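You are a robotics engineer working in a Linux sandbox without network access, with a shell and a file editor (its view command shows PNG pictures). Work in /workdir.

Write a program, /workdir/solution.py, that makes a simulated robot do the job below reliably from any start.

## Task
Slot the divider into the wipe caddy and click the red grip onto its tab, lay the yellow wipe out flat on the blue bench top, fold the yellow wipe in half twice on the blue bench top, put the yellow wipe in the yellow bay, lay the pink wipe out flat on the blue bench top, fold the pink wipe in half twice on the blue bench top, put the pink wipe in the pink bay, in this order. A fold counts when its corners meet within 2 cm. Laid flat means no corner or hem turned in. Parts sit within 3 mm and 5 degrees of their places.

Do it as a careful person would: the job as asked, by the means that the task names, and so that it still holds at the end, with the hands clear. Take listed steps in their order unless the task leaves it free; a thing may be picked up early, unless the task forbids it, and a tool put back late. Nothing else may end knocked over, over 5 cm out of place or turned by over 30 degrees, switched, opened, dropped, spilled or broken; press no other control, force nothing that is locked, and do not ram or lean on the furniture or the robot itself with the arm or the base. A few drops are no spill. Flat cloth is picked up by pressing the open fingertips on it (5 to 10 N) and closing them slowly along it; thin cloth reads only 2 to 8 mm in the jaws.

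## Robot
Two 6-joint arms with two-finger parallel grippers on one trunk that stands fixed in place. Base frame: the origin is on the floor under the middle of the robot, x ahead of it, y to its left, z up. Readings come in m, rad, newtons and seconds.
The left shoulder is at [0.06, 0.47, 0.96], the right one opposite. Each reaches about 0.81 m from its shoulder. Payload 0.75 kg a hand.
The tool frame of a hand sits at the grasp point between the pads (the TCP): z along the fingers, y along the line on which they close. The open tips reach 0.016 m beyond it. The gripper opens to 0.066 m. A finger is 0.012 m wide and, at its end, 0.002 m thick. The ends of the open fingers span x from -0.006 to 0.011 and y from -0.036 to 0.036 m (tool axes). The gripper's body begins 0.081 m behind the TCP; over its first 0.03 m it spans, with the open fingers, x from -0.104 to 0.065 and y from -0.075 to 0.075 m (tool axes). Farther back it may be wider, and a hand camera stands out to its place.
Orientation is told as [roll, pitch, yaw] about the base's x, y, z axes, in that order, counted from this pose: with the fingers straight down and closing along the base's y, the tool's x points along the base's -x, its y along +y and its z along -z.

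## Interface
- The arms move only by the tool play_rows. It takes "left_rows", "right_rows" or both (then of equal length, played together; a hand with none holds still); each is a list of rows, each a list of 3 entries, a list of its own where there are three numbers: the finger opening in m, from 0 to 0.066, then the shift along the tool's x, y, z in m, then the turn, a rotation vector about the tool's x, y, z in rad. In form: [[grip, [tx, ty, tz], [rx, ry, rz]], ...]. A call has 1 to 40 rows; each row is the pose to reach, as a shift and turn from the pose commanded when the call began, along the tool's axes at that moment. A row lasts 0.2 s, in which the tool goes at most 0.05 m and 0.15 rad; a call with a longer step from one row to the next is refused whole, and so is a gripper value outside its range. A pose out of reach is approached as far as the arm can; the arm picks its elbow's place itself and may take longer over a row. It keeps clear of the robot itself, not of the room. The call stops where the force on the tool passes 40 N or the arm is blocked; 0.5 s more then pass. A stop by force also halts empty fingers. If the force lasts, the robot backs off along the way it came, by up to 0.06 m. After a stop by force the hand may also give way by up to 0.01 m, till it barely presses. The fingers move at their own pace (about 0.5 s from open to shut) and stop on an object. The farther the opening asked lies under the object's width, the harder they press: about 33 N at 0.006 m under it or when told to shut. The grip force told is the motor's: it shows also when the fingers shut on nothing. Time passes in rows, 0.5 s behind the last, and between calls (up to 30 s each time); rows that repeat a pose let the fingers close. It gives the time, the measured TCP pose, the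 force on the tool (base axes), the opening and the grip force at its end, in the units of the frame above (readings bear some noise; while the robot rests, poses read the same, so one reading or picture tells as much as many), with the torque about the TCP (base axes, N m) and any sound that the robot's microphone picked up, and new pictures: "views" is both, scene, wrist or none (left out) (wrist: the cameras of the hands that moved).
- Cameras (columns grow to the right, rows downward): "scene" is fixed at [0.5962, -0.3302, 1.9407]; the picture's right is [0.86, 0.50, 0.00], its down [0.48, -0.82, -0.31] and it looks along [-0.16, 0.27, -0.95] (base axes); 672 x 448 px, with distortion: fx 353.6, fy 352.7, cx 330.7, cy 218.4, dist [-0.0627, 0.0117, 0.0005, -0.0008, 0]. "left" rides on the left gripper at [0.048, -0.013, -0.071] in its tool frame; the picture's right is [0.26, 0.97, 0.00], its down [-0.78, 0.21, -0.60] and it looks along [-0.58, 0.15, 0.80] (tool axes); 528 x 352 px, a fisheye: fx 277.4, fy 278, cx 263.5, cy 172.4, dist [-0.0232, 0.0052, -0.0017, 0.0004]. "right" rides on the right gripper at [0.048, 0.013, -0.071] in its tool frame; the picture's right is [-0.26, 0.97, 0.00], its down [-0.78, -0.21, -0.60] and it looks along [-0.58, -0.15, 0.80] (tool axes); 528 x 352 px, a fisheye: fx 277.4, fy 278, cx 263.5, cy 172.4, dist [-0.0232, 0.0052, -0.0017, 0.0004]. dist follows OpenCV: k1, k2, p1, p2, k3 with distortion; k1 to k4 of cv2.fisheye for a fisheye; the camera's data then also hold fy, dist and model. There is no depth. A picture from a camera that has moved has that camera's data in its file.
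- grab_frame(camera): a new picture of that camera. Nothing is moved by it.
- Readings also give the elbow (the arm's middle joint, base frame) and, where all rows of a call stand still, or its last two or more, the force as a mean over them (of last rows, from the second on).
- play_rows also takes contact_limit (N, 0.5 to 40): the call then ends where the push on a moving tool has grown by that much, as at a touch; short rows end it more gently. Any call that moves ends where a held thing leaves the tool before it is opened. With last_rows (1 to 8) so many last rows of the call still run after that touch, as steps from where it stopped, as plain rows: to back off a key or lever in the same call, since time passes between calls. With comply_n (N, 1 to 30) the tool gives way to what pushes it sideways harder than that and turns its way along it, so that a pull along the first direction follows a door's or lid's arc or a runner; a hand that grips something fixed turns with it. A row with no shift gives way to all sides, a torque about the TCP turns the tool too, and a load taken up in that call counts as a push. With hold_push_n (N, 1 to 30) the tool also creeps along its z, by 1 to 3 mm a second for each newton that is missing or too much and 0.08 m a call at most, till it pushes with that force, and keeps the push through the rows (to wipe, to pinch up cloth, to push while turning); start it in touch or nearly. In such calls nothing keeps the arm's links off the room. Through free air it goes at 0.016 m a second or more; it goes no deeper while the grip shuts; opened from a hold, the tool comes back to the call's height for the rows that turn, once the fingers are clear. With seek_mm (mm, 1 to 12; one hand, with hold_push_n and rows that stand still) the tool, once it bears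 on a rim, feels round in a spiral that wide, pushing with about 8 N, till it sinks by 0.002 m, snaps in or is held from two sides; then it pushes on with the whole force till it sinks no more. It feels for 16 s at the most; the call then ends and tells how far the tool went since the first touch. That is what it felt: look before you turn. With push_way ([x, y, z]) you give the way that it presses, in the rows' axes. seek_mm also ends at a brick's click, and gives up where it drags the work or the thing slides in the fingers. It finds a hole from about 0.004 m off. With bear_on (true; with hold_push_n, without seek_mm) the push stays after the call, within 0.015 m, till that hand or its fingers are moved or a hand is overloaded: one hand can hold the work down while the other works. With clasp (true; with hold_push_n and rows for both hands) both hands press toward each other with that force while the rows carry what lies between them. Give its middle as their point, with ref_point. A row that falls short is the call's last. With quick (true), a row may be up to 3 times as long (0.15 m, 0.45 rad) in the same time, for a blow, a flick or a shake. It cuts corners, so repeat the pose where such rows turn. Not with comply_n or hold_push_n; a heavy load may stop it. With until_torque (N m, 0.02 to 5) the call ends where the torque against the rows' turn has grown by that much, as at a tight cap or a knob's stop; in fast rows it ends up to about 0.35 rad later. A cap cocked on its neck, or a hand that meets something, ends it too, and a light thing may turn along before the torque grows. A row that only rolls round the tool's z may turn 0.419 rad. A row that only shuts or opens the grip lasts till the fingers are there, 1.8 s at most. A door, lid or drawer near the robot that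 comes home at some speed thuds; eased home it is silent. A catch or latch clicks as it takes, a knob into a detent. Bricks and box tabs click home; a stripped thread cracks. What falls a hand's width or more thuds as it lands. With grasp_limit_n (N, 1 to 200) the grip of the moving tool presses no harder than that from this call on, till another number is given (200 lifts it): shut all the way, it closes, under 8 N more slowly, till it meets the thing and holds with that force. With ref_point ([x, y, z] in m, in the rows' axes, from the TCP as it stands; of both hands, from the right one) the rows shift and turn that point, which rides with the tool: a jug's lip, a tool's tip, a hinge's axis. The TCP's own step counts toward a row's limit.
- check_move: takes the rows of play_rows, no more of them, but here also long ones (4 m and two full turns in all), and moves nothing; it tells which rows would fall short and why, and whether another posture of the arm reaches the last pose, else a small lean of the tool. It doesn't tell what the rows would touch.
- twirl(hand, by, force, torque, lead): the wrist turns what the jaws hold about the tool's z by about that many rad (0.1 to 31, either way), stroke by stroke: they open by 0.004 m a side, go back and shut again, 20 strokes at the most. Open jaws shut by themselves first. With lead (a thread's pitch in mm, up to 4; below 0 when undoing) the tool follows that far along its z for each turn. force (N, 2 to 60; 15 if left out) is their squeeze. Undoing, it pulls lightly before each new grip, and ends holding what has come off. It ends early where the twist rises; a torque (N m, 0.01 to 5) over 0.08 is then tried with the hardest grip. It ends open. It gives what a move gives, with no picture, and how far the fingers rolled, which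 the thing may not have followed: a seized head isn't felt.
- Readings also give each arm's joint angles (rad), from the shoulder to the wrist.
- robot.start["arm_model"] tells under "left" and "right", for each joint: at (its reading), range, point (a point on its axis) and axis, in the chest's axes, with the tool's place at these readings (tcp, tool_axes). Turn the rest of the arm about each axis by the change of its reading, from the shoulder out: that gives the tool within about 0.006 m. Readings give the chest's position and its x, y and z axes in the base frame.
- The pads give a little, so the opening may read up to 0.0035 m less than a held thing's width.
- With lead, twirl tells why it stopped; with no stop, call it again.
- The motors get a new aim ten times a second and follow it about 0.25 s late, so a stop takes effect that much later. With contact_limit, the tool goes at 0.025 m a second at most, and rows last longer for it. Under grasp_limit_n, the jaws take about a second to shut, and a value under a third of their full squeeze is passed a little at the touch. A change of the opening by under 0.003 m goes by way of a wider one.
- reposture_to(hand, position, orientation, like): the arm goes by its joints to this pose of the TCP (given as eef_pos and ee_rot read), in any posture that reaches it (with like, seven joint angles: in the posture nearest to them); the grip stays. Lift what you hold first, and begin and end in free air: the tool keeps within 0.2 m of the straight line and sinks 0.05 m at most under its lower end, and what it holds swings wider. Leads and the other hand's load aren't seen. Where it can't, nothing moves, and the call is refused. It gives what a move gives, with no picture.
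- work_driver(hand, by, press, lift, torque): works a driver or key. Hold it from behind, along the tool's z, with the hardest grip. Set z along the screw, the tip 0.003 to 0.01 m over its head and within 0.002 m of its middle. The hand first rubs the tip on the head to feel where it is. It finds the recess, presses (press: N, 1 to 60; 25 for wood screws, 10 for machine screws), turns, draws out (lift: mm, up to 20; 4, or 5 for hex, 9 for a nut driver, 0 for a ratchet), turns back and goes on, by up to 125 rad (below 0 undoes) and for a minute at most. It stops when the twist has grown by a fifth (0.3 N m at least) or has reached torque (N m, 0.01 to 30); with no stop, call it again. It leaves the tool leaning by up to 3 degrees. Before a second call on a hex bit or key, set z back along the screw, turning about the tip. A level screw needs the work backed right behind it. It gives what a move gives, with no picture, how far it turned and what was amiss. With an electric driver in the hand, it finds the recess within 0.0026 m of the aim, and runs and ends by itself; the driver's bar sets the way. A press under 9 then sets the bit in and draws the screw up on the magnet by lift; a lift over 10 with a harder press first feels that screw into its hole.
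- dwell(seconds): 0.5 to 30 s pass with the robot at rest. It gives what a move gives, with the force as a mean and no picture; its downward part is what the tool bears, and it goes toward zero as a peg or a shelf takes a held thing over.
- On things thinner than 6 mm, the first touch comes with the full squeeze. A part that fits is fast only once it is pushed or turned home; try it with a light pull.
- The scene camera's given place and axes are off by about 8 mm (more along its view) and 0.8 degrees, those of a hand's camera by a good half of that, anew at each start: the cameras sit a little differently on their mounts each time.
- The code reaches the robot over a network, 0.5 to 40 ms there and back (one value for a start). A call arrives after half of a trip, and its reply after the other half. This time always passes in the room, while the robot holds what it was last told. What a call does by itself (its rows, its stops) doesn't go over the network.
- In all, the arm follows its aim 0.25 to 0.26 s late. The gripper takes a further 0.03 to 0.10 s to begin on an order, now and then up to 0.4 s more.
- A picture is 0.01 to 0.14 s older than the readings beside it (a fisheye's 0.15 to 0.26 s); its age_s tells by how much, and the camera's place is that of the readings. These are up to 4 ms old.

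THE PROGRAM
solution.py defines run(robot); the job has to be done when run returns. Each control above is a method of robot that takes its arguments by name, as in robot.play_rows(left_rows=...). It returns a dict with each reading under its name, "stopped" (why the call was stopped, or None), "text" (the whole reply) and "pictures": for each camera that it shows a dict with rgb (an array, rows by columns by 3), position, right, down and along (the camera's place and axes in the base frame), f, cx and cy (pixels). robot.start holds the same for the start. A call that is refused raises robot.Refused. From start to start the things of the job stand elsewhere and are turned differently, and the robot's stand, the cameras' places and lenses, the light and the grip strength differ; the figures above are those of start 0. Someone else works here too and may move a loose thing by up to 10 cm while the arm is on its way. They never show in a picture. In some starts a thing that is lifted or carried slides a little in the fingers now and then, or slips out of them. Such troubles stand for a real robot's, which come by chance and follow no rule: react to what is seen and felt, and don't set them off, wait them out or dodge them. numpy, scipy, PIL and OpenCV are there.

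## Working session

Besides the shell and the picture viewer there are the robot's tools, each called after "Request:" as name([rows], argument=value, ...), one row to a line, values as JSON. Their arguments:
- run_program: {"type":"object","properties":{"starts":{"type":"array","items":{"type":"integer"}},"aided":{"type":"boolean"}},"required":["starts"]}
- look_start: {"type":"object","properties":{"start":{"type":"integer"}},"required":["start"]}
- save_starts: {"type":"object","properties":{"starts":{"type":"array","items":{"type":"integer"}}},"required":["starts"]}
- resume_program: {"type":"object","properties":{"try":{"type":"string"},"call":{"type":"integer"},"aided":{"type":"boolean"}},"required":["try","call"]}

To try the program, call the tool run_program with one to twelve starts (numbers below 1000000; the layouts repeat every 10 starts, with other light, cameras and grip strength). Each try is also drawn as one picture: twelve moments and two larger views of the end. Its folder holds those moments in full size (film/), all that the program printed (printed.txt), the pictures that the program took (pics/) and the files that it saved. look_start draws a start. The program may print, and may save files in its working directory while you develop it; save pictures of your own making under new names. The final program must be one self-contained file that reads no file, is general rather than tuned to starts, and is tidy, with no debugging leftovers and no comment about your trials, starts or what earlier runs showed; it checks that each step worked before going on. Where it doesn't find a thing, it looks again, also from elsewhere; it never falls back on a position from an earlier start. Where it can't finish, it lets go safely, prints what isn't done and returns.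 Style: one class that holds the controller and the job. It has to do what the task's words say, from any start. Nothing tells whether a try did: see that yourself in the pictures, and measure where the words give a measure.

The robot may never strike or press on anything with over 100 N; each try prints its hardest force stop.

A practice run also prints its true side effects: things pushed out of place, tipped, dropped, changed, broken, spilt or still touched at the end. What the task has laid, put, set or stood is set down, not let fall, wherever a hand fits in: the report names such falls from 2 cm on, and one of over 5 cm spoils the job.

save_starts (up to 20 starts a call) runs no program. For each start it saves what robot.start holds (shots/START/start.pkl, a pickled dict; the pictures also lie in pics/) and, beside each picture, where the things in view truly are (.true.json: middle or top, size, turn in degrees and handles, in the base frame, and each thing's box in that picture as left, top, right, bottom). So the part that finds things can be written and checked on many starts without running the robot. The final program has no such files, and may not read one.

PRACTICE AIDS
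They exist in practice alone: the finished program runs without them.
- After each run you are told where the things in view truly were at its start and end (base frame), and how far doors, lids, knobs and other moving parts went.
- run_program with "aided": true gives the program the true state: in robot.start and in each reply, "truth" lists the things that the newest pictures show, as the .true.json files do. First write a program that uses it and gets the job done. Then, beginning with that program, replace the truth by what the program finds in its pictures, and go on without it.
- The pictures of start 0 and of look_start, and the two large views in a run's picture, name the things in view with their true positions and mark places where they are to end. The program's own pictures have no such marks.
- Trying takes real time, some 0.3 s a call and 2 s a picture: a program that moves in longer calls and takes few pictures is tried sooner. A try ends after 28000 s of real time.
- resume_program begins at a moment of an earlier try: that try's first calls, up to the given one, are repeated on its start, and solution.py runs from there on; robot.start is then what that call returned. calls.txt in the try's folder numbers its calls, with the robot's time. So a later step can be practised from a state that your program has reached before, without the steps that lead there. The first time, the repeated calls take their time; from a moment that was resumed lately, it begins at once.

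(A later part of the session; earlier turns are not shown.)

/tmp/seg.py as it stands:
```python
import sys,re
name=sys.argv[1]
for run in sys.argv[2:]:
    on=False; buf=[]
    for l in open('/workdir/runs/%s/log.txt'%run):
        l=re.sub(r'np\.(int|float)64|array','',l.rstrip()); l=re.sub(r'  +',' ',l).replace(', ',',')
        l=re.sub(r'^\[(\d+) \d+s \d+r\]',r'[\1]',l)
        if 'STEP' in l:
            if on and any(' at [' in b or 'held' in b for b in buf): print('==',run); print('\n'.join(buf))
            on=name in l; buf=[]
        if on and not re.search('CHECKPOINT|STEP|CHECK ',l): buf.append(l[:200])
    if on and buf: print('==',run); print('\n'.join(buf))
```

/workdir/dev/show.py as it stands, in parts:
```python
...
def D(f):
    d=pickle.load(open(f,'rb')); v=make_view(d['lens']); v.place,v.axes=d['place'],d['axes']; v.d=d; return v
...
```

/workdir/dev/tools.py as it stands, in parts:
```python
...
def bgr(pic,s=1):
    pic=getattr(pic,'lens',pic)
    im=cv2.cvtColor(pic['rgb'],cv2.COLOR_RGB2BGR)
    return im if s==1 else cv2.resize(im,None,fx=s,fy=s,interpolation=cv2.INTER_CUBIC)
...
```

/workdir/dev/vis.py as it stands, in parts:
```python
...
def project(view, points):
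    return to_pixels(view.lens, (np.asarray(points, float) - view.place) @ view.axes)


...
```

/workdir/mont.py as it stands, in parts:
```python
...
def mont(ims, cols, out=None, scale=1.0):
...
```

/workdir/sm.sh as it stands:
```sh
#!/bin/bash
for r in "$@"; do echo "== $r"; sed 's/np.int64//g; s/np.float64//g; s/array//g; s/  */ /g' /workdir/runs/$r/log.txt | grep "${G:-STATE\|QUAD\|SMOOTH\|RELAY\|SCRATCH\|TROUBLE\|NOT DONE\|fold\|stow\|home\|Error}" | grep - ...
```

Request:
run_program(starts=[21,22,25,27], aided=true)

```text
start 21: the program ran to its end; ended at 660 s after 327 calls; force stops 0; side effects: wp pink tub was pushed out of place; picture: runs/113_start21/film.png
truly, at the start (base frame, m): divider middle [0.542, -0.451, 0.779], turned 6.0 degrees; red grip middle [0.417, -0.503, 0.751], turned -1.0 degrees; yellow wipe middle [0.339, 0.402, 0.763], its own corners [[0.313, 0.513, 0.745], [0.333, 0.418, 0.745], [0.443, 0.306, 0.77], [0.256, 0.418, 0.745]], 28% lying open; blue bench top top [0.51, 0.05, 0.74], turned -90.0 degrees; yellow bay top [0.355, -0.25, 0.744], turned -90.0 degrees; pink wipe middle [0.567, 0.41, 0.758], its own corners [[0.59, 0.487, 0.741], [0.525, 0.414, 0.741], [0.534, 0.271, 0.744], [0.683, 0.458, 0.741]], 32% lying open; pink bay top [0.555, -0.25, 0.744], turned -90.0 degrees; wipe caddy middle [0.455, -0.25, 0.76], turned -90.0 degrees; black wash tray middle [0.498, 0.059, 0.752], turned -142.0 degrees; white wash tray middle [0.343, 0.409, 0.752], turned -81.0 degrees
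truly, at the end (base frame, m): divider middle [0.455, -0.25, 0.777], turned 90.0 degrees; red grip middle [0.455, -0.25, 0.807], turned 90.0 degrees; yellow wipe middle [0.428, 0.052, 0.743], its own corners [[0.577, 0.2, 0.745], [0.54, -0.065, 0.746], [0.286, -0.091, 0.757], [0.285, 0.192, 0.741]], 96% lying open; blue bench top top [0.51, 0.05, 0.74], turned -90.0 degrees; yellow bay top [0.355, -0.25, 0.744], turned -90.0 degrees; pink wipe middle [0.567, 0.41, 0.758], its own corners [[0.59, 0.487, 0.741], [0.525, 0.414, 0.741], [0.534, 0.271, 0.744], [0.683, 0.458, 0.741]], 32% lying open; pink bay top [0.555, -0.25, 0.744], turned -90.0 degrees; white wash tray middle [0.343, 0.409, 0.752], turned -81.0 degrees; divider rest middle [0.542, -0.45, 0.752], turned 6.0 degrees

start 22: the program ran to its end; ended at 646 s after 349 calls; force stops 0; side effects: wp pink tub was pushed out of place; picture: runs/113_start22/film.png
truly, at the start (base frame, m): divider middle [0.445, -0.375, 0.779], turned -23.0 degrees; red grip middle [0.424, -0.472, 0.751], turned 1.0 degrees; yellow wipe middle [0.394, 0.458, 0.766], its own corners [[0.377, 0.579, 0.747], [0.38, 0.465, 0.745], [0.498, 0.38, 0.771], [0.34, 0.498, 0.751]], 19% lying open; blue bench top top [0.56, 0.1, 0.74], turned -90.0 degrees; yellow bay top [0.405, -0.2, 0.744], turned -90.0 degrees; pink wipe middle [0.617, 0.46, 0.758], its own corners [[0.64, 0.537, 0.741], [0.575, 0.464, 0.741], [0.584, 0.322, 0.744], [0.732, 0.508, 0.741]], 32% lying open; pink bay top [0.605, -0.2, 0.744], turned -90.0 degrees; black wash tray middle [0.465, 0.099, 0.752], turned -10.0 degrees; wipe caddy middle [0.505, -0.2, 0.76], turned -90.0 degrees; white wash tray middle [0.399, 0.481, 0.752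], turned -102.0 degrees; divider rest middle [0.445, -0.375, 0.752], turned -23.0 degrees
truly, at the end (base frame, m): divider middle [0.505, -0.2, 0.777], turned 90.0 degrees; red grip middle [0.505, -0.2, 0.807], turned 90.0 degrees; yellow wipe middle [0.462, 0.041, 0.744], its own corners [[0.531, -0.023, 0.752], [0.541, -0.017, 0.751], [0.54, -0.018, 0.742], [0.537, -0.023, 0.741]], 26% lying open; blue bench top top [0.56, 0.1, 0.74], turned -90.0 degrees; yellow bay top [0.405, -0.2, 0.744], turned -90.0 degrees; pink wipe middle [0.617, 0.46, 0.758], its own corners [[0.64, 0.537, 0.741], [0.575, 0.464, 0.741], [0.584, 0.322, 0.744], [0.732, 0.508, 0.741]], 32% lying open; pink bay top [0.605, -0.2, 0.744], turned -90.0 degrees; white wash tray middle [0.399, 0.481, 0.752], turned -102.0 degrees; divider rest middle [0.444, -0.376, 0.752], turned -22.0 degrees

start 25: the program ran to its end; ended at 460 s after 254 calls; force stops 0; side effects: none; picture: runs/113_start25/film.png
truly, at the start (base frame, m): divider middle [0.63, -0.44, 0.779], turned 34.0 degrees; red grip middle [0.361, -0.435, 0.751], turned 133.0 degrees; yellow wipe middle [0.391, 0.406, 0.762], its own corners [[0.371, 0.518, 0.746], [0.389, 0.42, 0.745], [0.492, 0.326, 0.758], [0.316, 0.428, 0.752]], 20% lying open; blue bench top top [0.56, 0.05, 0.74], turned -90.0 degrees; yellow bay top [0.405, -0.25, 0.744], turned -90.0 degrees; pink wipe middle [0.609, 0.417, 0.765], its own corners [[0.639, 0.484, 0.742], [0.581, 0.417, 0.741], [0.596, 0.285, 0.742], [0.723, 0.436, 0.743]], 25% lying open; pink bay top [0.605, -0.25, 0.744], turned -90.0 degrees; divider rest middle [0.63, -0.44, 0.752], turned 34.0 degrees; white wash tray middle [0.404, 0.373, 0.752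], turned -93.0 degrees
truly, at the end (base frame, m): divider middle [0.505, -0.251, 0.777], turned 90.0 degrees; red grip middle [0.505, -0.251, 0.807], turned -89.0 degrees; yellow wipe middle [0.402, -0.251, 0.751], its own corners [[0.483, -0.319, 0.749], [0.465, -0.312, 0.761], [0.482, -0.303, 0.745], [0.467, -0.322, 0.745]], 26% lying open; blue bench top top [0.56, 0.05, 0.74], turned -90.0 degrees; yellow bay top [0.405, -0.25, 0.744], turned -90.0 degrees; pink wipe middle [0.609, 0.417, 0.765], its own corners [[0.639, 0.484, 0.742], [0.581, 0.417, 0.741], [0.596, 0.285, 0.742], [0.723, 0.436, 0.743]], 25% lying open; pink bay top [0.605, -0.25, 0.744], turned -90.0 degrees; white wash tray middle [0.404, 0.373, 0.752], turned -93.0 degrees

start 27: the program ran to its end; ended at 797 s after 408 calls; force stops 0; side effects: wp pink tub was pushed out of place; picture: runs/113_start27/film.png
truly, at the start (base frame, m): divider middle [0.628, -0.429, 0.779], turned 9.0 degrees; red grip middle [0.444, -0.522, 0.751], turned 74.0 degrees; yellow wipe middle [0.341, 0.409, 0.764], its own corners [[0.316, 0.518, 0.745], [0.33, 0.421, 0.745], [0.439, 0.32, 0.774], [0.283, 0.446, 0.745]], 21% lying open; blue bench top top [0.51, 0.05, 0.74], turned -90.0 degrees; yellow bay top [0.355, -0.25, 0.744], turned -90.0 degrees; pink wipe middle [0.558, 0.413, 0.764], its own corners [[0.588, 0.489, 0.741], [0.534, 0.406, 0.741], [0.537, 0.286, 0.741], [0.667, 0.435, 0.759]], 24% lying open; pink bay top [0.555, -0.25, 0.744], turned -90.0 degrees; wipe caddy middle [0.455, -0.25, 0.76], turned -90.0 degrees; white wash tray middle [0.35, 0.426, 0.752], turned -85.0 degrees
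truly, at the end (base frame, m): divider middle [0.454, -0.249, 0.777], turned 90.0 degrees; red grip middle [0.454, -0.249, 0.807], turned 90.0 degrees; yellow wipe middle [0.417, 0.064, 0.745], its own corners [[0.296, 0.11, 0.748], [0.511, 0.184, 0.741], [0.561, -0.062, 0.752], [0.299, -0.022, 0.745]], 74% lying open; blue bench top top [0.51, 0.05, 0.74], turned -90.0 degrees; yellow bay top [0.355, -0.25, 0.744], turned -90.0 degrees; pink wipe middle [0.565, 0.423, 0.762], its own corners [[0.587, 0.491, 0.741], [0.534, 0.406, 0.741], [0.576, 0.289, 0.741], [0.676, 0.481, 0.767]], 28% lying open; pink bay top [0.555, -0.25, 0.744], turned -90.0 degrees; white wash tray middle [0.35, 0.426, 0.752], turned -85.0 degrees
```

```bash
cd /workdir && G='STATE\|SMOOTH\|RELAY\|SCRATCH\|TROUBLE\|NOT DONE\|STEP\|FORCED\|Error\|CHECK .*True\|stopped\|CAUGHT' W=170 ./sm.sh 113_start21 113_start22 113_start25 113_start27
```

```text
== 113_start21

[86 154s] yellow [[313,513,5],[333,418,5],[443,306,30],[256,418,5]] open 0.28 top 56 sides [111,97,159,219]
[86 154s] SCRATCH
[177 319s] yellow [[377,-408,2],[241,-483,18],[239,-543,283],[216,-495,27]] open 0.21 top 290 sides [185,156,272,261]
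[177 319s] SCRATCH
[285 582s] yellow [[557,235,7],[539,-24,6],[274,-51,12],[321,168,18]] open 0.86 top 19 sides [246,260,266,224]
[298 601s] RELAY
[305 620s] yellow [[283,189,7],[310,-81,13],[566,-103,16],[561,158,18]] open 0.96 top 18 sides [280,271,257,261]
[320 641s] RELAY
[327 660s] yellow [[577,200,5],[540,-65,6],[286,-91,17],[285,192,1]] open 0.96 top 17 sides [292,268,256,283]
[327 660s] NOT DONE cap

== 113_start22

[86 157s] yellow [[377,579,7],[380,465,5],[498,380,31],[340,498,11]] open 0.19 top 80 sides [89,114,148,198]
[86 157s] SCRATCH
[163 325s] yellow [[286,-27,15],[303,219,3],[547,281,7],[269,211,13]] open 0.55 top 27 sides [239,247,252,287]
[163 325s] SCRATCH
[225 451s] yellow [[279,-35,25],[547,-45,1],[587,241,1],[302,227,13]] open 0.9 top 32 sides [263,269,289,286]
[225 451s] SMOOTH
[236 472s] yellow [[280,-42,12],[547,-45,1],[587,240,1],[301,234,14]] open 0.93 top 18 sides [277,267,288,286]
[251 493s] RELAY
[258 512s] yellow [[591,-39,2],[308,-34,11],[292,242,15],[575,247,1]] open 0.98 top 15 sides [286,283,276,283]
[258 512s] SMOOTH
[280 547s] yellow [[602,-41,2],[321,-68,11],[271,209,4],[562,245,1]] open 0.97 top 11 sides [289,282,282,293]
[280 547s] CHECK lies_flat True
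[280 547s] STEP yellow fold_over
[309 584s] yellow [[524,-60,2],[520,-48,8],[472,225,3],[478,222,1]] open 0.5 top 18 sides [286,14,277,7]
[309 584s] CHECK lies_halved True
[309 584s] STEP yellow fold_again
[319 609s] yellow [[317,-41,2],[328,-38,7],[604,-20,3],[600,-24,1]] open 0.5 top 17 sides [284,12,277,6]
[319 609s] STEP yellow fold_again
[348 646s] yellow [[531,-23,12],[541,-17,11],[540,-18,2],[537,-23,1]] open 0.26 top 18 sides [13,12,9,6] xy 12 3d 14
[348 646s] CHECK lies_quartered True
[348 646s] STEP yellow stow
[348 646s] NOT DONE cap

== 113_start25

[73 136s] yellow [[371,518,6],[389,420,5],[492,326,18],[316,428,12]] open 0.2 top 51 sides [106,100,140,204]
[73 136s] SCRATCH
[136 260s] yellow [[291,-94,8],[577,-76,9],[577,211,6],[285,199,1]] open 0.98 top 9 sides [293,287,287,292]
[136 260s] SMOOTH
[148 281s] yellow [[291,-96,4],[576,-76,9],[579,212,6],[283,201,2]] open 0.98 top 9 sides [297,286,288,296]
[148 281s] CHECK lies_flat True
[148 281s] STEP yellow fold_over
[184 328s] yellow [[481,-66,3],[470,-74,1],[479,219,2],[486,207,13]] open 0.48 top 17 sides [273,14,293,18]
[184 328s] CHECK lies_halved True
[184 328s] STEP yellow fold_again
[194 354s] yellow [[319,-81,2],[316,-72,1],[605,-59,2],[594,-67,13]] open 0.49 top 16 sides [276,10,289,17]
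[194 354s] STEP yellow fold_again
[223 391s] yellow [[561,-84,14],[542,-79,18],[557,-80,1],[548,-92,5]] open 0.26 top 23 sides [18,20,23,16] xy 20 3d 23
[223 391s] CHECK lies_quartered True
[223 391s] STEP yellow stow
[231 411s] yellow [[367,-124,14],[364,-105,19],[369,-119,1],[355,-115,5]] open 0.26 top 26 sides [17,20,23,15] xy 19 3d 23
[231 411s] STEP yellow stow
[248 449s] yellow [[472,-316,21],[457,-304,46],[474,-305,12],[457,-313,6]] open 0.24 top 47 sides [21,32,38,20] xy 19 3d 41
[254 460s] yellow [[483,-319,9],[465,-312,21],[482,-303,5],[467,-322,5]] open 0.26 top 26 sides [17,23,25,24] xy 24 3d 25
[254 460s] CHECK lies_in_bay True

== 113_start27

[86 152s] yellow [[316,518,5],[330,421,5],[439,320,34],[283,446,5]] open 0.21 top 78 sides [79,98,151,203]
[86 152s] SCRATCH
[150 276s] yellow [[587,205,1],[304,194,10],[289,-86,5],[580,-82,3]] open 0.98 top 10 sides [287,283,280,291]
[150 276s] SMOOTH
[162 297s] yellow [[587,206,1],[302,195,11],[290,-90,1],[580,-82,3]] open 0.99 top 11 sides [288,285,285,290]
[162 297s] CHECK lies_flat True
[162 297s] STEP yellow fold_over
[191 334s] yellow [[496,219,1],[507,201,1],[498,-70,3],[482,-71,1]] open 0.49 top 15 sides [290,21,271,16]
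[191 334s] CHECK lies_halved True
[191 334s] STEP yellow fold_again
[201 361s] yellow [[597,-51,1],[580,-65,1],[309,-86,4],[308,-70,1]] open 0.5 top 15 sides [290,22,272,16]
[201 361s] STEP yellow fold_again
[230 397s] yellow [[522,-49,1],[510,-67,1],[524,-61,11],[412,26,26]] open 0.26 top 27 sides [135,22,18,143]
[230 397s] CHECK lies_quartered True
[230 397s] STEP yellow stow
[238 418s] yellow [[376,-102,1],[354,-102,1],[367,-110,11],[372,29,20]] open 0.26 top 27 sides [132,22,18,139]
[238 418s] STEP yellow stow
[255 461s] yellow [[415,-306,12],[411,-321,5],[418,-316,16],[244,-147,11]] open 0.31 top 47 sides [234,17,14,243]
[256 461s] yellow [[415,-306,12],[411,-321,5],[418,-316,16],[244,-147,11]] open 0.31 top 47 sides [234,17,14,243]
[256 461s] SCRATCH
[294 554s] TROUBLE the wipe's corner is not where it was
[302 576s] yellow [[445,173,1],[454,42,1],[418,169,4],[320,155,28]] open 0.29 top 60 sides [129,131,132,102]
[302 576s] SCRATCH
[408 797s] yellow [[296,110,8],[511,184,1],[561,-62,12],[299,-22,5]] open 0.74 top 27 sides [132,227,251,265]
[408 797s] NOT DONE cap
```

```bash
cd /workdir && python3 /tmp/seg.py fold_over 113_start22 113_start25 113_start27 | sed 's/corner /c /; s/truth //' | awk '/^\[[0-9]*\] c /{printf "%s | ", $0; next}{print}'; python3 /tmp/seg.py fold_again 113_start22 113_start25 113_start27 | sed 's/corner /c /; s/truth //' | awk '/^\[[0-9]*\] c /{printf "%s | ", $0; next}{print}';  for r in 25 27; do python3 /tmp/seg.py stow 113_start$r | grep -v QUAD; done;  for r in 22 25 27; do grep -B3 "CHECK lies_flat True" runs/113_start$r/log.txt | grep "QUAD" | cut -c1-200; done
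```

```text
== 113_start22
[284] c 2 3 (2,[-4,-6,4]) | [285] c 2 2 (1,[6,8,11]) | [286] down {'left': ([0.7,0.7,0.3],(0.12)),'right': ([-1.1,-1.7,1.2],(0.12))}
[289] pinched [0.0017,0.0026]
[292] c 6 -17 (3,[-5,-6,1]) | [292] c -8 11 (0,[-5,-1,1]) | [292] at [[198,-28,-131],[-10,-19,13],[-27,247,13],[171,255,-131]] [[227,-232,-131],[19,-223,13],[2,43,13],[200,51,-131]] 0.0026 0.0017
[295] c -6 0 (3,[-1,-5,1]) | [295] c 1 3 (0,[-3,2,2]) | [295] at [[93,-36,-84],[-14,-15,16],[-18,241,13],[61,247,-85]] [[111,-237,-84],[4,-216,16],[0,40,13],[79,46,-85]] 0.0026 0.0017
[298] c 0 None (3,[-1,-5,1]) | [298] c 6 None (0,[-2,0,2]) | [298] at [[44,-38,-44],[-14,-16,14],[-20,243,9],[5,245,-45]] [[68,-241,-44],[10,-219,14],[4,40,9],[29,42,-45]] 0.0026 0.0017
[298] lower left 0.13825
[298] lower right 0.1375
[301] c 1 None (3,[-2,-7,1]) | [301] c 4 None (0,[0,1,1]) | [301] at [[33,-39,-21],[-13,-16,15],[-22,242,6],[-11,242,-21]] [[60,-241,-21],[14,-218,15],[5,40,6],[16,40,-21]] 0.0026 0.0017
[309] STATE yellow [[524,-60,2],[520,-48,8],[472,225,3],[478,222,1]] open 0.5 top 18 sides [286,14,277,7] xy 290 3d 290
[309] QUAD ([[386,-90],[524,-62],[476,223],[333,202]],'sides',[141,290,145,296],'gaps',[2,4,3,7],'bends',[2,2,1,4])
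== 113_start25
[152] c 3 8 (3,[1,-2,2]) | [153] c 4 2 (0,[3,2,4]) | [154] down {'left': ([0.4,0.8,0.3],(0.12)),'right': ([0.2,-0.7,1.0],(0.12))}
[157] pinched [0.0023,0.001]
[160] c 10 -4 (0,[-2,4,4]) | [161] down {'right': ([-1.2,-1.7,1.3],(0.1))}
[164] pinched [0.0021]
[167] c -15 11 (2,[0,-2,4]) | [167] c -15 -11 (1,[-3,3,10]) | [167] at [[20,-25,-3],[188,-26,-122],[185,265,-128],[-8,232,19]] [[23,-231,-3],[191,-232,-122],[188,59,-128],[-5,26,19]] 0.0021 0.0023
[170] c 4 1 (2,[2,-2,3]) | [170] c -2 -1 (1,[-2,3,10]) | [170] at [[19,-22,2],[87,-38,-76],[92,253,-83],[-4,234,16]] [[23,-231,2],[91,-247,-76],[96,44,-83],[0,25,16]] 0.0021 0.0023
[173] c 1 None (2,[2,-2,3]) | [173] c 0 None (1,[-2,4,10]) | [173] at [[17,-22,7],[38,-40,-36],[44,250,-43],[4,233,15]] [[12,-230,7],[33,-248,-36],[39,42,-43],[-1,25,15]] 0.0021 0.0023
[173] lower left 0.1405
[173] lower right 0.14100000000000001
[176] c 3 9 (2,[3,-10,3]) | [176] c 0 None (1,[-2,4,10]) | [176] at [[21,-13,3],[23,-40,-12],[32,251,-19],[6,233,14]] [[15,-222,3],[17,-249,-12],[26,42,-19],[0,24,14]] 0.0021 0.0023
[184] STATE yellow [[481,-66,3],[470,-74,1],[479,219,2],[486,207,13]] open 0.48 top 17 sides [273,14,293,18] xy 293 3d 293
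[184] QUAD ([[335,-78],[474,-75],[482,216],[338,214]],'sides',[139,291,144,292],'gaps',[2,5,8,4],'bends',[1,5,1,3])
== 113_start27
[166] c 6 6 (1,[14,-12,11]) | [167] c 4 2 (2,[5,2,1]) | [168] down {'left': ([-1.4,0.1,1.1],(0.12)),'right': ([-0.8,-1.1,2.0],(0.12))}
[171] pinched [0.0021,0.0018]
[174] c -8 14 (0,[1,-1,1]) | [174] c 0 -21 (3,[2,1,3]) | [174] at [[201,265,-131],[3,225,12],[13,-32,12],[207,-26,-129]] [[199,54,-131],[1,14,12],[11,-243,12],[205,-237,-129]] 0.0018 0.0021
[177] c 5 3 (0,[4,-2,1]) | [177] c -5 -1 (3,[2,2,3]) | [177] at [[95,252,-85],[-6,222,9],[14,-33,11],[88,-39,-83]] [[99,46,-85],[-2,16,9],[18,-239,11],[92,-245,-83]] 0.0018 0.0021
[180] c 1 None (0,[4,-2,1]) | [180] c 1 None (3,[1,2,3]) | [180] at [[44,249,-45],[0,222,9],[10,-35,12],[36,-42,-43]] [[41,41,-45],[-3,14,9],[7,-243,12],[33,-250,-43]] 0.0018 0.0021
[180] lower left 0.136
[180] lower right 0.13525
[183] c 6 None (0,[4,-2,1]) | [183] c 1 None (3,[0,2,3]) | [183] at [[40,249,-21],[0,224,8],[2,-37,21],[25,-42,-19]] [[36,41,-21],[-4,16,8],[-2,-245,21],[21,-250,-19]] 0.0018 0.0021
[191] STATE yellow [[496,219,1],[507,201,1],[498,-70,3],[482,-71,1]] open 0.49 top 15 sides [290,21,271,16] xy 290 3d 290
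[191] QUAD ([[345,-72],[490,-73],[500,216],[361,222]],'sides',[145,289,140,294],'gaps',[4,2,7,5],'bends',[1,3,1,2])
== 113_start22
[323] c 1 4 (1,[21,-145,7]) | [324] c 3 2 (0,[-1,-1,2]) | [325] down {'left': ([2.3,-2.2,2.7],(0.48)),'right': ([1.7,2.7,3.5],(0.32))}
[328] pinched [0.0036,0.0026]
[331] c 16 2 (2,[6,-146,3]) | [331] c 19 3 (2,[-9,3,3]) | [331] at [[-5,-21,-6],[-6,-20,8],[206,-1,-110],[203,-5,-112]] [[2,-117,-6],[1,-116,8],[213,-97,-110],[210,-101,-112]] 0.0026 0.0036
[334] c -1 0 (2,[7,-145,3]) | [334] c -2 -1 (2,[-7,2,3]) | [334] at [[-9,-17,-5],[-9,-16,10],[92,-6,-70],[89,-10,-72]] [[1,-120,-5],[1,-119,10],[102,-109,-70],[99,-113,-72]] 0.0026 0.0036
[337] c 0 0 (2,[7,-145,3]) | [337] c 0 0 (2,[-7,2,3]) | [337] at [[-8,-17,-5],[-9,-16,10],[58,-10,-43],[55,-14,-45]] [[2,-119,-5],[1,-118,10],[68,-112,-43],[65,-116,-45]] 0.0026 0.0036
[337] lower left 0.14700000000000002
[337] lower right 0.15250000000000002
[340] c 1 None (2,[10,-143,3]) | [340] c 3 None (2,[-6,4,3]) | [340] at [[-8,-16,-6],[-9,-16,9],[41,-10,-19],[37,-15,-21]] [[7,-118,-6],[6,-118,9],[56,-112,-19],[52,-117,-21]] 0.0026 0.0036
[348] STATE yellow [[531,-23,12],[541,-17,11],[540,-18,2],[537,-23,1]] open 0.26 top 18 sides [13,12,9,6] xy 12 3d 14
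[348] QUAD ([[398,-39],[546,-20],[526,124],[382,110]],'sides',[150,146,145,150],'gaps',[8,5,4,6],'bends',[1,2,1,1])
== 113_start25
[198] c 1 5 (1,[18,-138,1]) | [199] c 3 3 (0,[6,1,2]) | [200] down {'left': ([1.2,-3.3,2.6],(0.48)),'right': ([-0.8,3.7,3.5],(0.32))}
[203] pinched [0.0052,0.0042]
[206] c 29 -31 (2,[-9,-140,2]) | [206] c 10 31 (2,[-5,6,2]) | [206] at [[-1,-19,4],[1,-9,-3],[205,-21,-111],[193,-29,-100]] [[8,-117,4],[10,-107,-3],[214,-119,-111],[202,-127,-100]] 0.0039 0.0052
[209] c -15 None (2,[5,-138,2]) | [209] c -3 1 (2,[-3,7,2]) | [209] at [[-6,-19,4],[-3,-9,-2],[93,-15,-71],[82,-23,-60]] [[-9,-121,4],[-6,-111,-2],[90,-117,-71],[79,-125,-60]] 0.0039 0.0039
[212] c 3 None (2,[14,-138,2]) | [212] c 8 3 (2,[0,10,2]) | [212] at [[-2,-18,4],[1,-8,-2],[73,-6,-44],[62,-15,-32]] [[4,-119,4],[7,-109,-2],[79,-107,-44],[68,-116,-32]] 0.0039 0.0039
[212] lower left 0.15450000000000003
[212] lower right 0.15800000000000003
[215] c 10 None (2,[18,-138,2]) | [215] c 12 None (3,[-8,1,14]) | [215] at [[-5,-17,3],[-3,-7,-3],[52,-4,-20],[42,-13,-8]] [[9,-119,3],[11,-109,-3],[66,-106,-20],[56,-115,-8]] 0.0039 0.0039
[223] STATE yellow [[561,-84,14],[542,-79,18],[557,-80,1],[548,-92,5]] open 0.26 top 23 sides [18,20,23,16] xy 20 3d 23
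[223] QUAD ([[410,-99],[556,-88],[540,58],[398,44]],'sides',[146,148,142,143],'gaps',[7,6,5,3],'bends',[2,2,2,1])
== 113_start27
[205] c 3 6 (3,[20,-133,1]) | [206] c 3 3 (2,[6,1,4]) | [207] down {'left': ([-0.1,-4.3,3.3],(0.48)),'right': ([1.2,3.9,4.2],(0.32))}
[210] pinched [0.0032,0.0032]
[213] c 11 2 (0,[6,-136,1]) | [213] c 3 -5 (0,[-1,9,1]) | [213] at [[198,14,-112],[180,2,-112],[-1,-19,3],[-52,84,-85]] [[209,-86,-112],[191,-98,-112],[10,-119,3],[-41,-16,-85]] 0.0032 0.0032
[216] c 1 0 (0,[6,-136,1]) | [216] c 1 0 (0,[-1,9,1]) | [216] at [[99,-5,-72],[81,-17,-72],[-1,-21,5],[-79,48,-47]] [[104,-105,-72],[86,-117,-72],[4,-121,5],[-74,-52,-47]] 0.0032 0.0032
[219] c 0 None (0,[6,-136,1]) | [219] c 1 -2 (0,[-2,7,1]) | [219] at [[63,-7,-45],[45,-19,-45],[-1,-20,4],[-90,52,-21]] [[68,-106,-45],[50,-118,-45],[4,-119,4],[-85,-47,-21]] 0.0032 0.0032
[219] lower left 0.15850000000000003
[219] lower right 0.16350000000000003
[222] c 5 None (0,[5,-138,1]) | [222] c 4 None (0,[-2,5,1]) | [222] at [[37,-11,-21],[20,-23,-21],[-3,-20,3],[-93,47,9]] [[45,-109,-21],[28,-121,-21],[5,-118,3],[-85,-51,9]] 0.0032 0.0032
[230] STATE yellow [[522,-49,1],[510,-67,1],[524,-61,11],[412,26,26]] open 0.26 top 27 sides [135,22,18,143] xy 142 3d 143
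[230] QUAD ([[367,-42],[519,-67],[532,77],[396,97]],'sides',[154,145,137,142],'gaps',[10,9,2,3],'bends',[2,1,3,4])
== 113_start25
[234] corner 1 -1 truth (0,[7,0,14])
[235] down {'right': ([-1.6,-0.5,0.2],(0.0))}
[238] pinched [0.0036]
[239] held [[-8,-23,-3],[-2,-5,30],[-7,-23,-7],[-7,-21,-6]]
[242] hang [[19,-15,5],[-4,11,42],[17,-12,1],[16,-12,2]]
[244] down [[18,-14,5],[1,6,42],[16,-11,1],[15,-11,2]]
[248] STATE yellow [[472,-316,21],[457,-304,46],[474,-305,12],[457,-313,6]] open 0.24 top 47 sides [21,32,38,20] xy 19 3d 41
[254] STATE yellow [[483,-319,9],[465,-312,21],[482,-303,5],[467,-322,5]] open 0.26 top 26 sides [17,23,25,24] xy 24 3d 25
== 113_start27
[241] corner 1 -1 truth (2,[9,0,11])
[242] down {'right': ([-1.9,-2.5,0.7],(0.0))}
[245] pinched [0.0038]
[246] held [[0,-5,4],[-3,-18,-6],[-5,-13,3],[4,108,5]]
[249] hang [[7,-1,12],[17,-11,3],[13,-10,11],[-17,44,-181]]
[251] down [[6,2,13],[16,-9,4],[13,-7,12],[-161,154,-5]]
[255] STATE yellow [[415,-306,12],[411,-321,5],[418,-316,16],[244,-147,11]] open 0.31 top 47 sides [234,17,14,243] xy 243 3d 243
[256] STATE yellow [[415,-306,12],[411,-321,5],[418,-316,16],[244,-147,11]] open 0.31 top 47 sides [234,17,14,243] xy 243 3d 243
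[280 547s 1897r] QUAD ([[317, -75], [600, -40], [561, 244], [277, 212]], 'sides', [285, 287, 286, 290], 'gaps', [9, 1, 4, 8], 'bends', [3, 2, 2, 1])
[148 281s 983r] QUAD ([[292, -96], [573, -76], [579, 208], [285, 195]], 'sides', [282, 284, 294, 291], 'gaps', [2, 3, 6, 2], 'bends', [2, 3, 2, 1])
[162 297s 953r] QUAD ([[288, -91], [577, -80], [584, 203], [294, 201]], 'sides', [289, 283, 290, 292], 'gaps', [4, 3, 4, 8], 'bends', [2, 2, 2, 1])
```

```bash
cd /workdir && sed 's/np.int64//g; s/np.float64//g; s/array//g; s/  */ /g; s/, /,/g' runs/113_start21/log.txt | awk -F'[][ ]' '$2>=86 && $2<=290' | cut -c1-160; sed -n 170,178p runs/113_start21/calls.txt; ls runs/113_start21/dbg | awk -F_ '$1>160 && $1<200' | tr '\n' ' '; ls runs/112_start19/dbg | awk -F_ '$1>304 && $1<330' | tr '\n' ' '
```

```text
[86 154s 346r] STATE yellow [[313,513,5],[333,418,5],[443,306,30],[256,418,5]] open 0.28 top 56 sides [111,97,159,219] xy 244 3d 246
[86 154s 346r] QUAD None
[86 154s 346r] CHECKPOINT shape
[86 154s 346r] STEP yellow lay_out
[86 154s 346r] SCRATCH
[87 154s 348r] fit_caddy 165 165 [ 0.4 0.3 -0.9]
[87 154s 348r] grab left [356. 510. 742.] 0.4 0.0 (0,[-43,3,5])
[91 162s 366r] down {'left': ([1.4,-0.8,1.6],(0.0))}
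[94 168s 405r] pinched [0.0022]
[98 185s 512r] length 0.304 [[-20,-19,1],[-48,26,-148],[8,-55,-294],[-18,-12,-176]]
[104 200s 628r] catch right scene->wrist [-2. -7.] out -2.21 truth (2,[2,0,5])
[105 201s 638r] down {'right': ([-1.9,-0.2,0.6],(0.06))}
[108 205s 666r] pinched [0.0019]
[121 220s 745r] span 0.356 reached 0.3427 [0.0022,0.0019] yaws [-0.0,-0.0] [[-4,152,-1],[-2,40,-157],[-5,-171,-1],[-5,40,-138]]
[130 243s 848r] catch right scene->wrist [-5. -7.] out -1.84 truth (2,[-2,1,8])
[131 245s 854r] down {'right': ([-0.9,-0.7,0.7],(0.06))}
[134 249s 869r] pinched [0.0019]
[148 262s 938r] span 0.368 reached 0.3566 [0.0022,0.0025] yaws [-0.0,-0.0] [[-8,158,-4],[3,39,-172],[-12,-180,6],[5,40,-151]]
[150 266s 955r] lay from 0.38 [[-3,151,1],[23,41,-172],[-14,-173,-1],[18,37,-157]]
[158 285s 1031r] catch left scene->wrist [3. 2.] out 0.00 truth (1,[1,-1,2])
[159 286s 1039r] down {'left': ([-1.4,0.6,-1.0],(0.06))}
[162 290s 1057r] pinched [0.0025]
[170 300s 1097r] span 0.282 reached 0.2687 [0.0025,0.0019] yaws [-2.36,2.36] [[50,145,-272],[-5,132,1],[0,-141,6],[4,-130,-275]]
[172 304s 1109r] lay from 0.35 [[54,151,-266],[-6,128,1],[-3,-144,3],[12,-123,-278]]
[177 319s 1172r] STATE yellow [[377,-408,2],[241,-483,18],[239,-543,283],[216,-495,27]] open 0.21 top 290 sides [185,156,272,261] xy 193 3d 341
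[177 319s 1172r] QUAD None
[177 319s 1172r] CHECKPOINT shape
[177 319s 1172r] CHECK lies_flat False
[177 319s 1172r] STEP yellow lay_out
[177 319s 1172r] SCRATCH
[178 319s 1173r] fit_caddy 165 165 [ 0.4 0.2 -0.6]
[178 319s 1173r] grab right [ 356. -424. 742.] 0.0 0.0 (0,[21,16,2])
[182 326s 1209r] down {'right': ([0.7,0.1,1.4],(0.0))}
[185 336s 1251r] pinched [0.0037]
[191 354s 1320r] fit_caddy 165 165 [ 0.4 0.3 -1.8]
[191 354s 1320r] grab left [304. 22. 742.] 0.0 0.0 (0,[22,-4,34])
[195 364s 1337r] down {'left': ([-3.0,-0.7,-0.7],(0.0))}
[198 374s 1387r] pinched [0.0032]
[202 391s 1481r] length 0.156 [[-10,4,30],[7,-22,-120],[-47,3,4],[-27,-24,-156]]
[208 405s 1531r] fit_caddy 165 165 [ 0.4 0.2 -1.1]
[208 405s 1531r] grab left [382. 4. 742.] 0.0 0.0 (3,[-3,22,2])
[212 414s 1551r] down {'left': ([-4.3,-1.0,-1.0],(0.0))}
[215 425s 1609r] pinched [0.0053]
[219 442s 1686r] length 0.142 [[-62,7,-148],[-46,4,-8],[-111,37,-132],[-16,5,-2]]
[225 462s 1759r] fit_caddy 165 165 [ 0.4 0.2 -0.9]
[225 462s 1759r] grab left [346. 84. 742.] 0.0 0.0 (0,[-12,-40,14])
[229 471s 1783r] down {'left': ([-1.8,0.4,-0.7],(0.0))}
[232 477s 1812r] pinched [0.0022]
[236 495s 1884r] length 0.311 [[23,-19,17],[-79,79,-164],[5,22,-310],[-21,-3,-188]]
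[242 509s 1959r] catch right scene->wrist [ 4. -4.] out -1.16 truth (2,[5,12,17])
[243 511s 1971r] down {'right': ([-0.9,0.8,1.0],(0.06))}
[246 515s 1995r] pinched [0.0024]
[260 528s 2075r] span 0.375 reached 0.3624 [0.0022,0.0029] yaws [-0.0,-0.0] [[25,189,18],[-101,36,-84],[0,-182,12],[-70,-3,-89]]
[262 531s 2095r] lay from 0.38 [[17,184,30],[-98,32,-123],[-7,-180,8],[-60,14,-143]]
[270 551s 2205r] catch left scene->wrist [1. 2.] out -0.02 truth (3,[-20,24,1])
[271 552s 2217r] down {'left': ([-1.7,0.7,-0.2],(0.06))}
[274 556s 2243r] pinched [0.0089]
[278 563s 2287r] span 0.234 reached 0.2162 [0.0022,0.0027] yaws [0.79,2.36] [[44,162,-270],[-30,-73,-254],[-6,-110,19],[5,97,-24]]
[280 566s 2303r] lay from 0.35 [[64,174,-258],[-3,-67,-266],[-9,-111,0],[19,93,-15]]
[285 582s 2363r] STATE yellow [[557,235,7],[539,-24,6],[274,-51,12],[321,168,18]] open 0.86 top 19 sides [246,260,266,224] xy 402 3d 402
[285 582s 2363r] QUAD ([[284,-54],[550,-53],[559,236],[270,207]],'sides',[266,290,290,262],'gaps',[2,21,7,41],'bends',[15,3,30,30])
[285 582s 2363r] CHECKPOINT shape
[285 582s 2363r] CHECK lies_flat False
[285 582s 2363r] STEP yellow lay_out
[285 582s 2363r] edges [(-0.0,(0.035)),(-1.5,(0.06)),(1.7,(0.065))]
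[289 590s 2379r] catch right scene->wrist [5. 1.] out -0.77 truth (1,[-10,6,6])
[290 590s 2380r] catch left scene->wrist [9. 2.] out 0.84 truth (0,[-1,1,7])
170 300.5 s grab_frame
171 303.6 s play_rows
172 303.6 s grab_frame
173 309.4 s play_rows
174 310.7 s play_rows
175 313.2 s play_rows
176 319.2 s play_rows
177 319.2 s grab_frame
178 319.2 s grab_frame
170_scene.pkl 172_scene.pkl 177_scene.pkl 178_scene.pkl 181_right.pkl 191_scene.pkl 194_left.pkl 305_left.pkl 306_right.pkl 314_scene.pkl 315_scene.pkl 318_right.pkl 326_scene.pkl 329_right.pkl 
```

```bash
cd /workdir && python3 - <<'E'
import sys,glob,re,os
sys.path.insert(0,'/workdir/dev')
from show import *
ims=[]
for run,f in (('113_start21','177_scene'),('112_start19','314_scene')):
    v=D('/workdir/runs/%s/dbg/%s.pkl'%(run,f)); im=bgr(v); p=project(v,np.array([0.26,-0.52,0.95])).astype(int)
    ims.append(cv2.resize(im[max(p[1]-90,0):p[1]+90,max(p[0]-90,0):p[0]+130],None,fx=2.4,fy=2.4,interpolation=cv2.INTER_CUBIC))
for run,f in (('113_start21','181_right'),('112_start19','318_right'),('113_start27','213_right'),('113_start27','206_right')):
    v=D('/workdir/runs/%s/dbg/%s.pkl'%(run,f)); ims.append(bgr(v)[::-1,::-1].copy())
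mont(ims,3,'/workdir/v/m.png',1.0)
E
sed -n 222,236p dev/core.py; grep -n "def play" -A42 dev/core.py
```

```text
    def swing(self, poses, floor=None, **options):
        """Moves the hands to their poses by their joints; between its ends the way stays above floor."""
        def raised(hand, q, lowest):
            position, axes = self.forward(hand, q)
            arm = self.joints(hand, at(position, max(position[2], lowest)), axes)[:3]
            return np.r_[arm, q[3], q[4] + (q[1:3] - arm[1:3]).sum() * np.cos(q[3]), q[5]]

        ends = {hand: (self.goal[hand], self.joints(hand, *pose)) for hand, pose in poses.items()}
        count = int(max(np.abs((b - a) / [0.06, 0.08, 0.08, 0.12, 0.12, 0.12]).max() for a, b in ends.values())) + 1
        paths = {}
        for hand, (a, b) in ends.items():
            lowest = min(self.target(hand)[0][2], poses[hand][0][2]) if floor is None else floor
            paths[hand] = [raised(hand, q, lowest) for q in np.linspace(a, b, count + 1)] + [b]
        return self.play(paths, **options)

150:    def play(self, paths, grips=None, pushes=None, hold=0, **options):
151-        """Runs the hands through equally long lists of joint angles. Gives why it stopped, or None.
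152-
153-        grips and pushes give a hand's opening and downward force, for all rows or for each."""
154-        count = len(next(iter(paths.values())))
155-        states = {}
156-        for hand, path in paths.items():
157-            openings = np.broadcast_to((grips or {}).get(hand, self.grip[hand]), count)
158-            forces = np.broadcast_to((pushes or {}).get(hand, 0.0), count)
159-            states[hand] = [np.r_[self.goal[hand], self.lag[hand], self.push[hand], self.grip[hand]]]
160-            for goal, force, opening in zip(path, forces, openings):
161-                last = states[hand][-1]
162-                states[hand].append(np.r_[goal, self.lag_for(last[6:12], goal - last[:6]), force, opening])
163-        steps = [0.0]
164-        for k in range(count):
165-            ends = [[self.command(hand, states[hand][k + i]) for i in (0, 1)] for hand in paths]
166-            parts = int(max(max(np.linalg.norm(b[0] - a[0]) / 0.046, np.linalg.norm(turn_of(a[1].T @ b[1])) / 0.14)
167-                            for a, b in ends)) + 1
168-            steps += [k + (i + 1) / parts for i in range(parts)]
169-        steps += [count] * hold
170-        for first in range(0, len(steps) - 1, 40):
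171-            part = steps[first:first + 41]
172-            for hand in paths:
173-                origin, axes = self.aim(hand)
174-                rows = options[hand + "_rows"] = []
175-                for state in between(states[hand], part[1:]):
176-                    position, turned = self.command(hand, state)
177-                    rows.append([float(state[13]), (axes.T @ (position - origin)).tolist(),
178-                                 turn_of(axes.T @ turned).tolist()])
179-            self.reply = self.robot.play_rows(**options)
180-            self.snapped |= "snap" in self.reply["text"]
181-            for hand in paths:
182-                self.take_up(hand, between(states[hand], np.linspace(part[0], part[-1], 200)))
183-            if self.reply["stopped"]:
184-                break
185-        return self.reply["stopped"]
186-
187-    def take_up(self, hand, states):
188-        """Notes which command stands after a call that was to run through these states."""
189-        stopped, state = self.reply["stopped"], states[-1]
190-        if stopped:
191-            here = self.read_pose(hand)[0]
192-            state = min(states, key=lambda state: np.linalg.norm(self.command(hand, state)[0] - here))
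```

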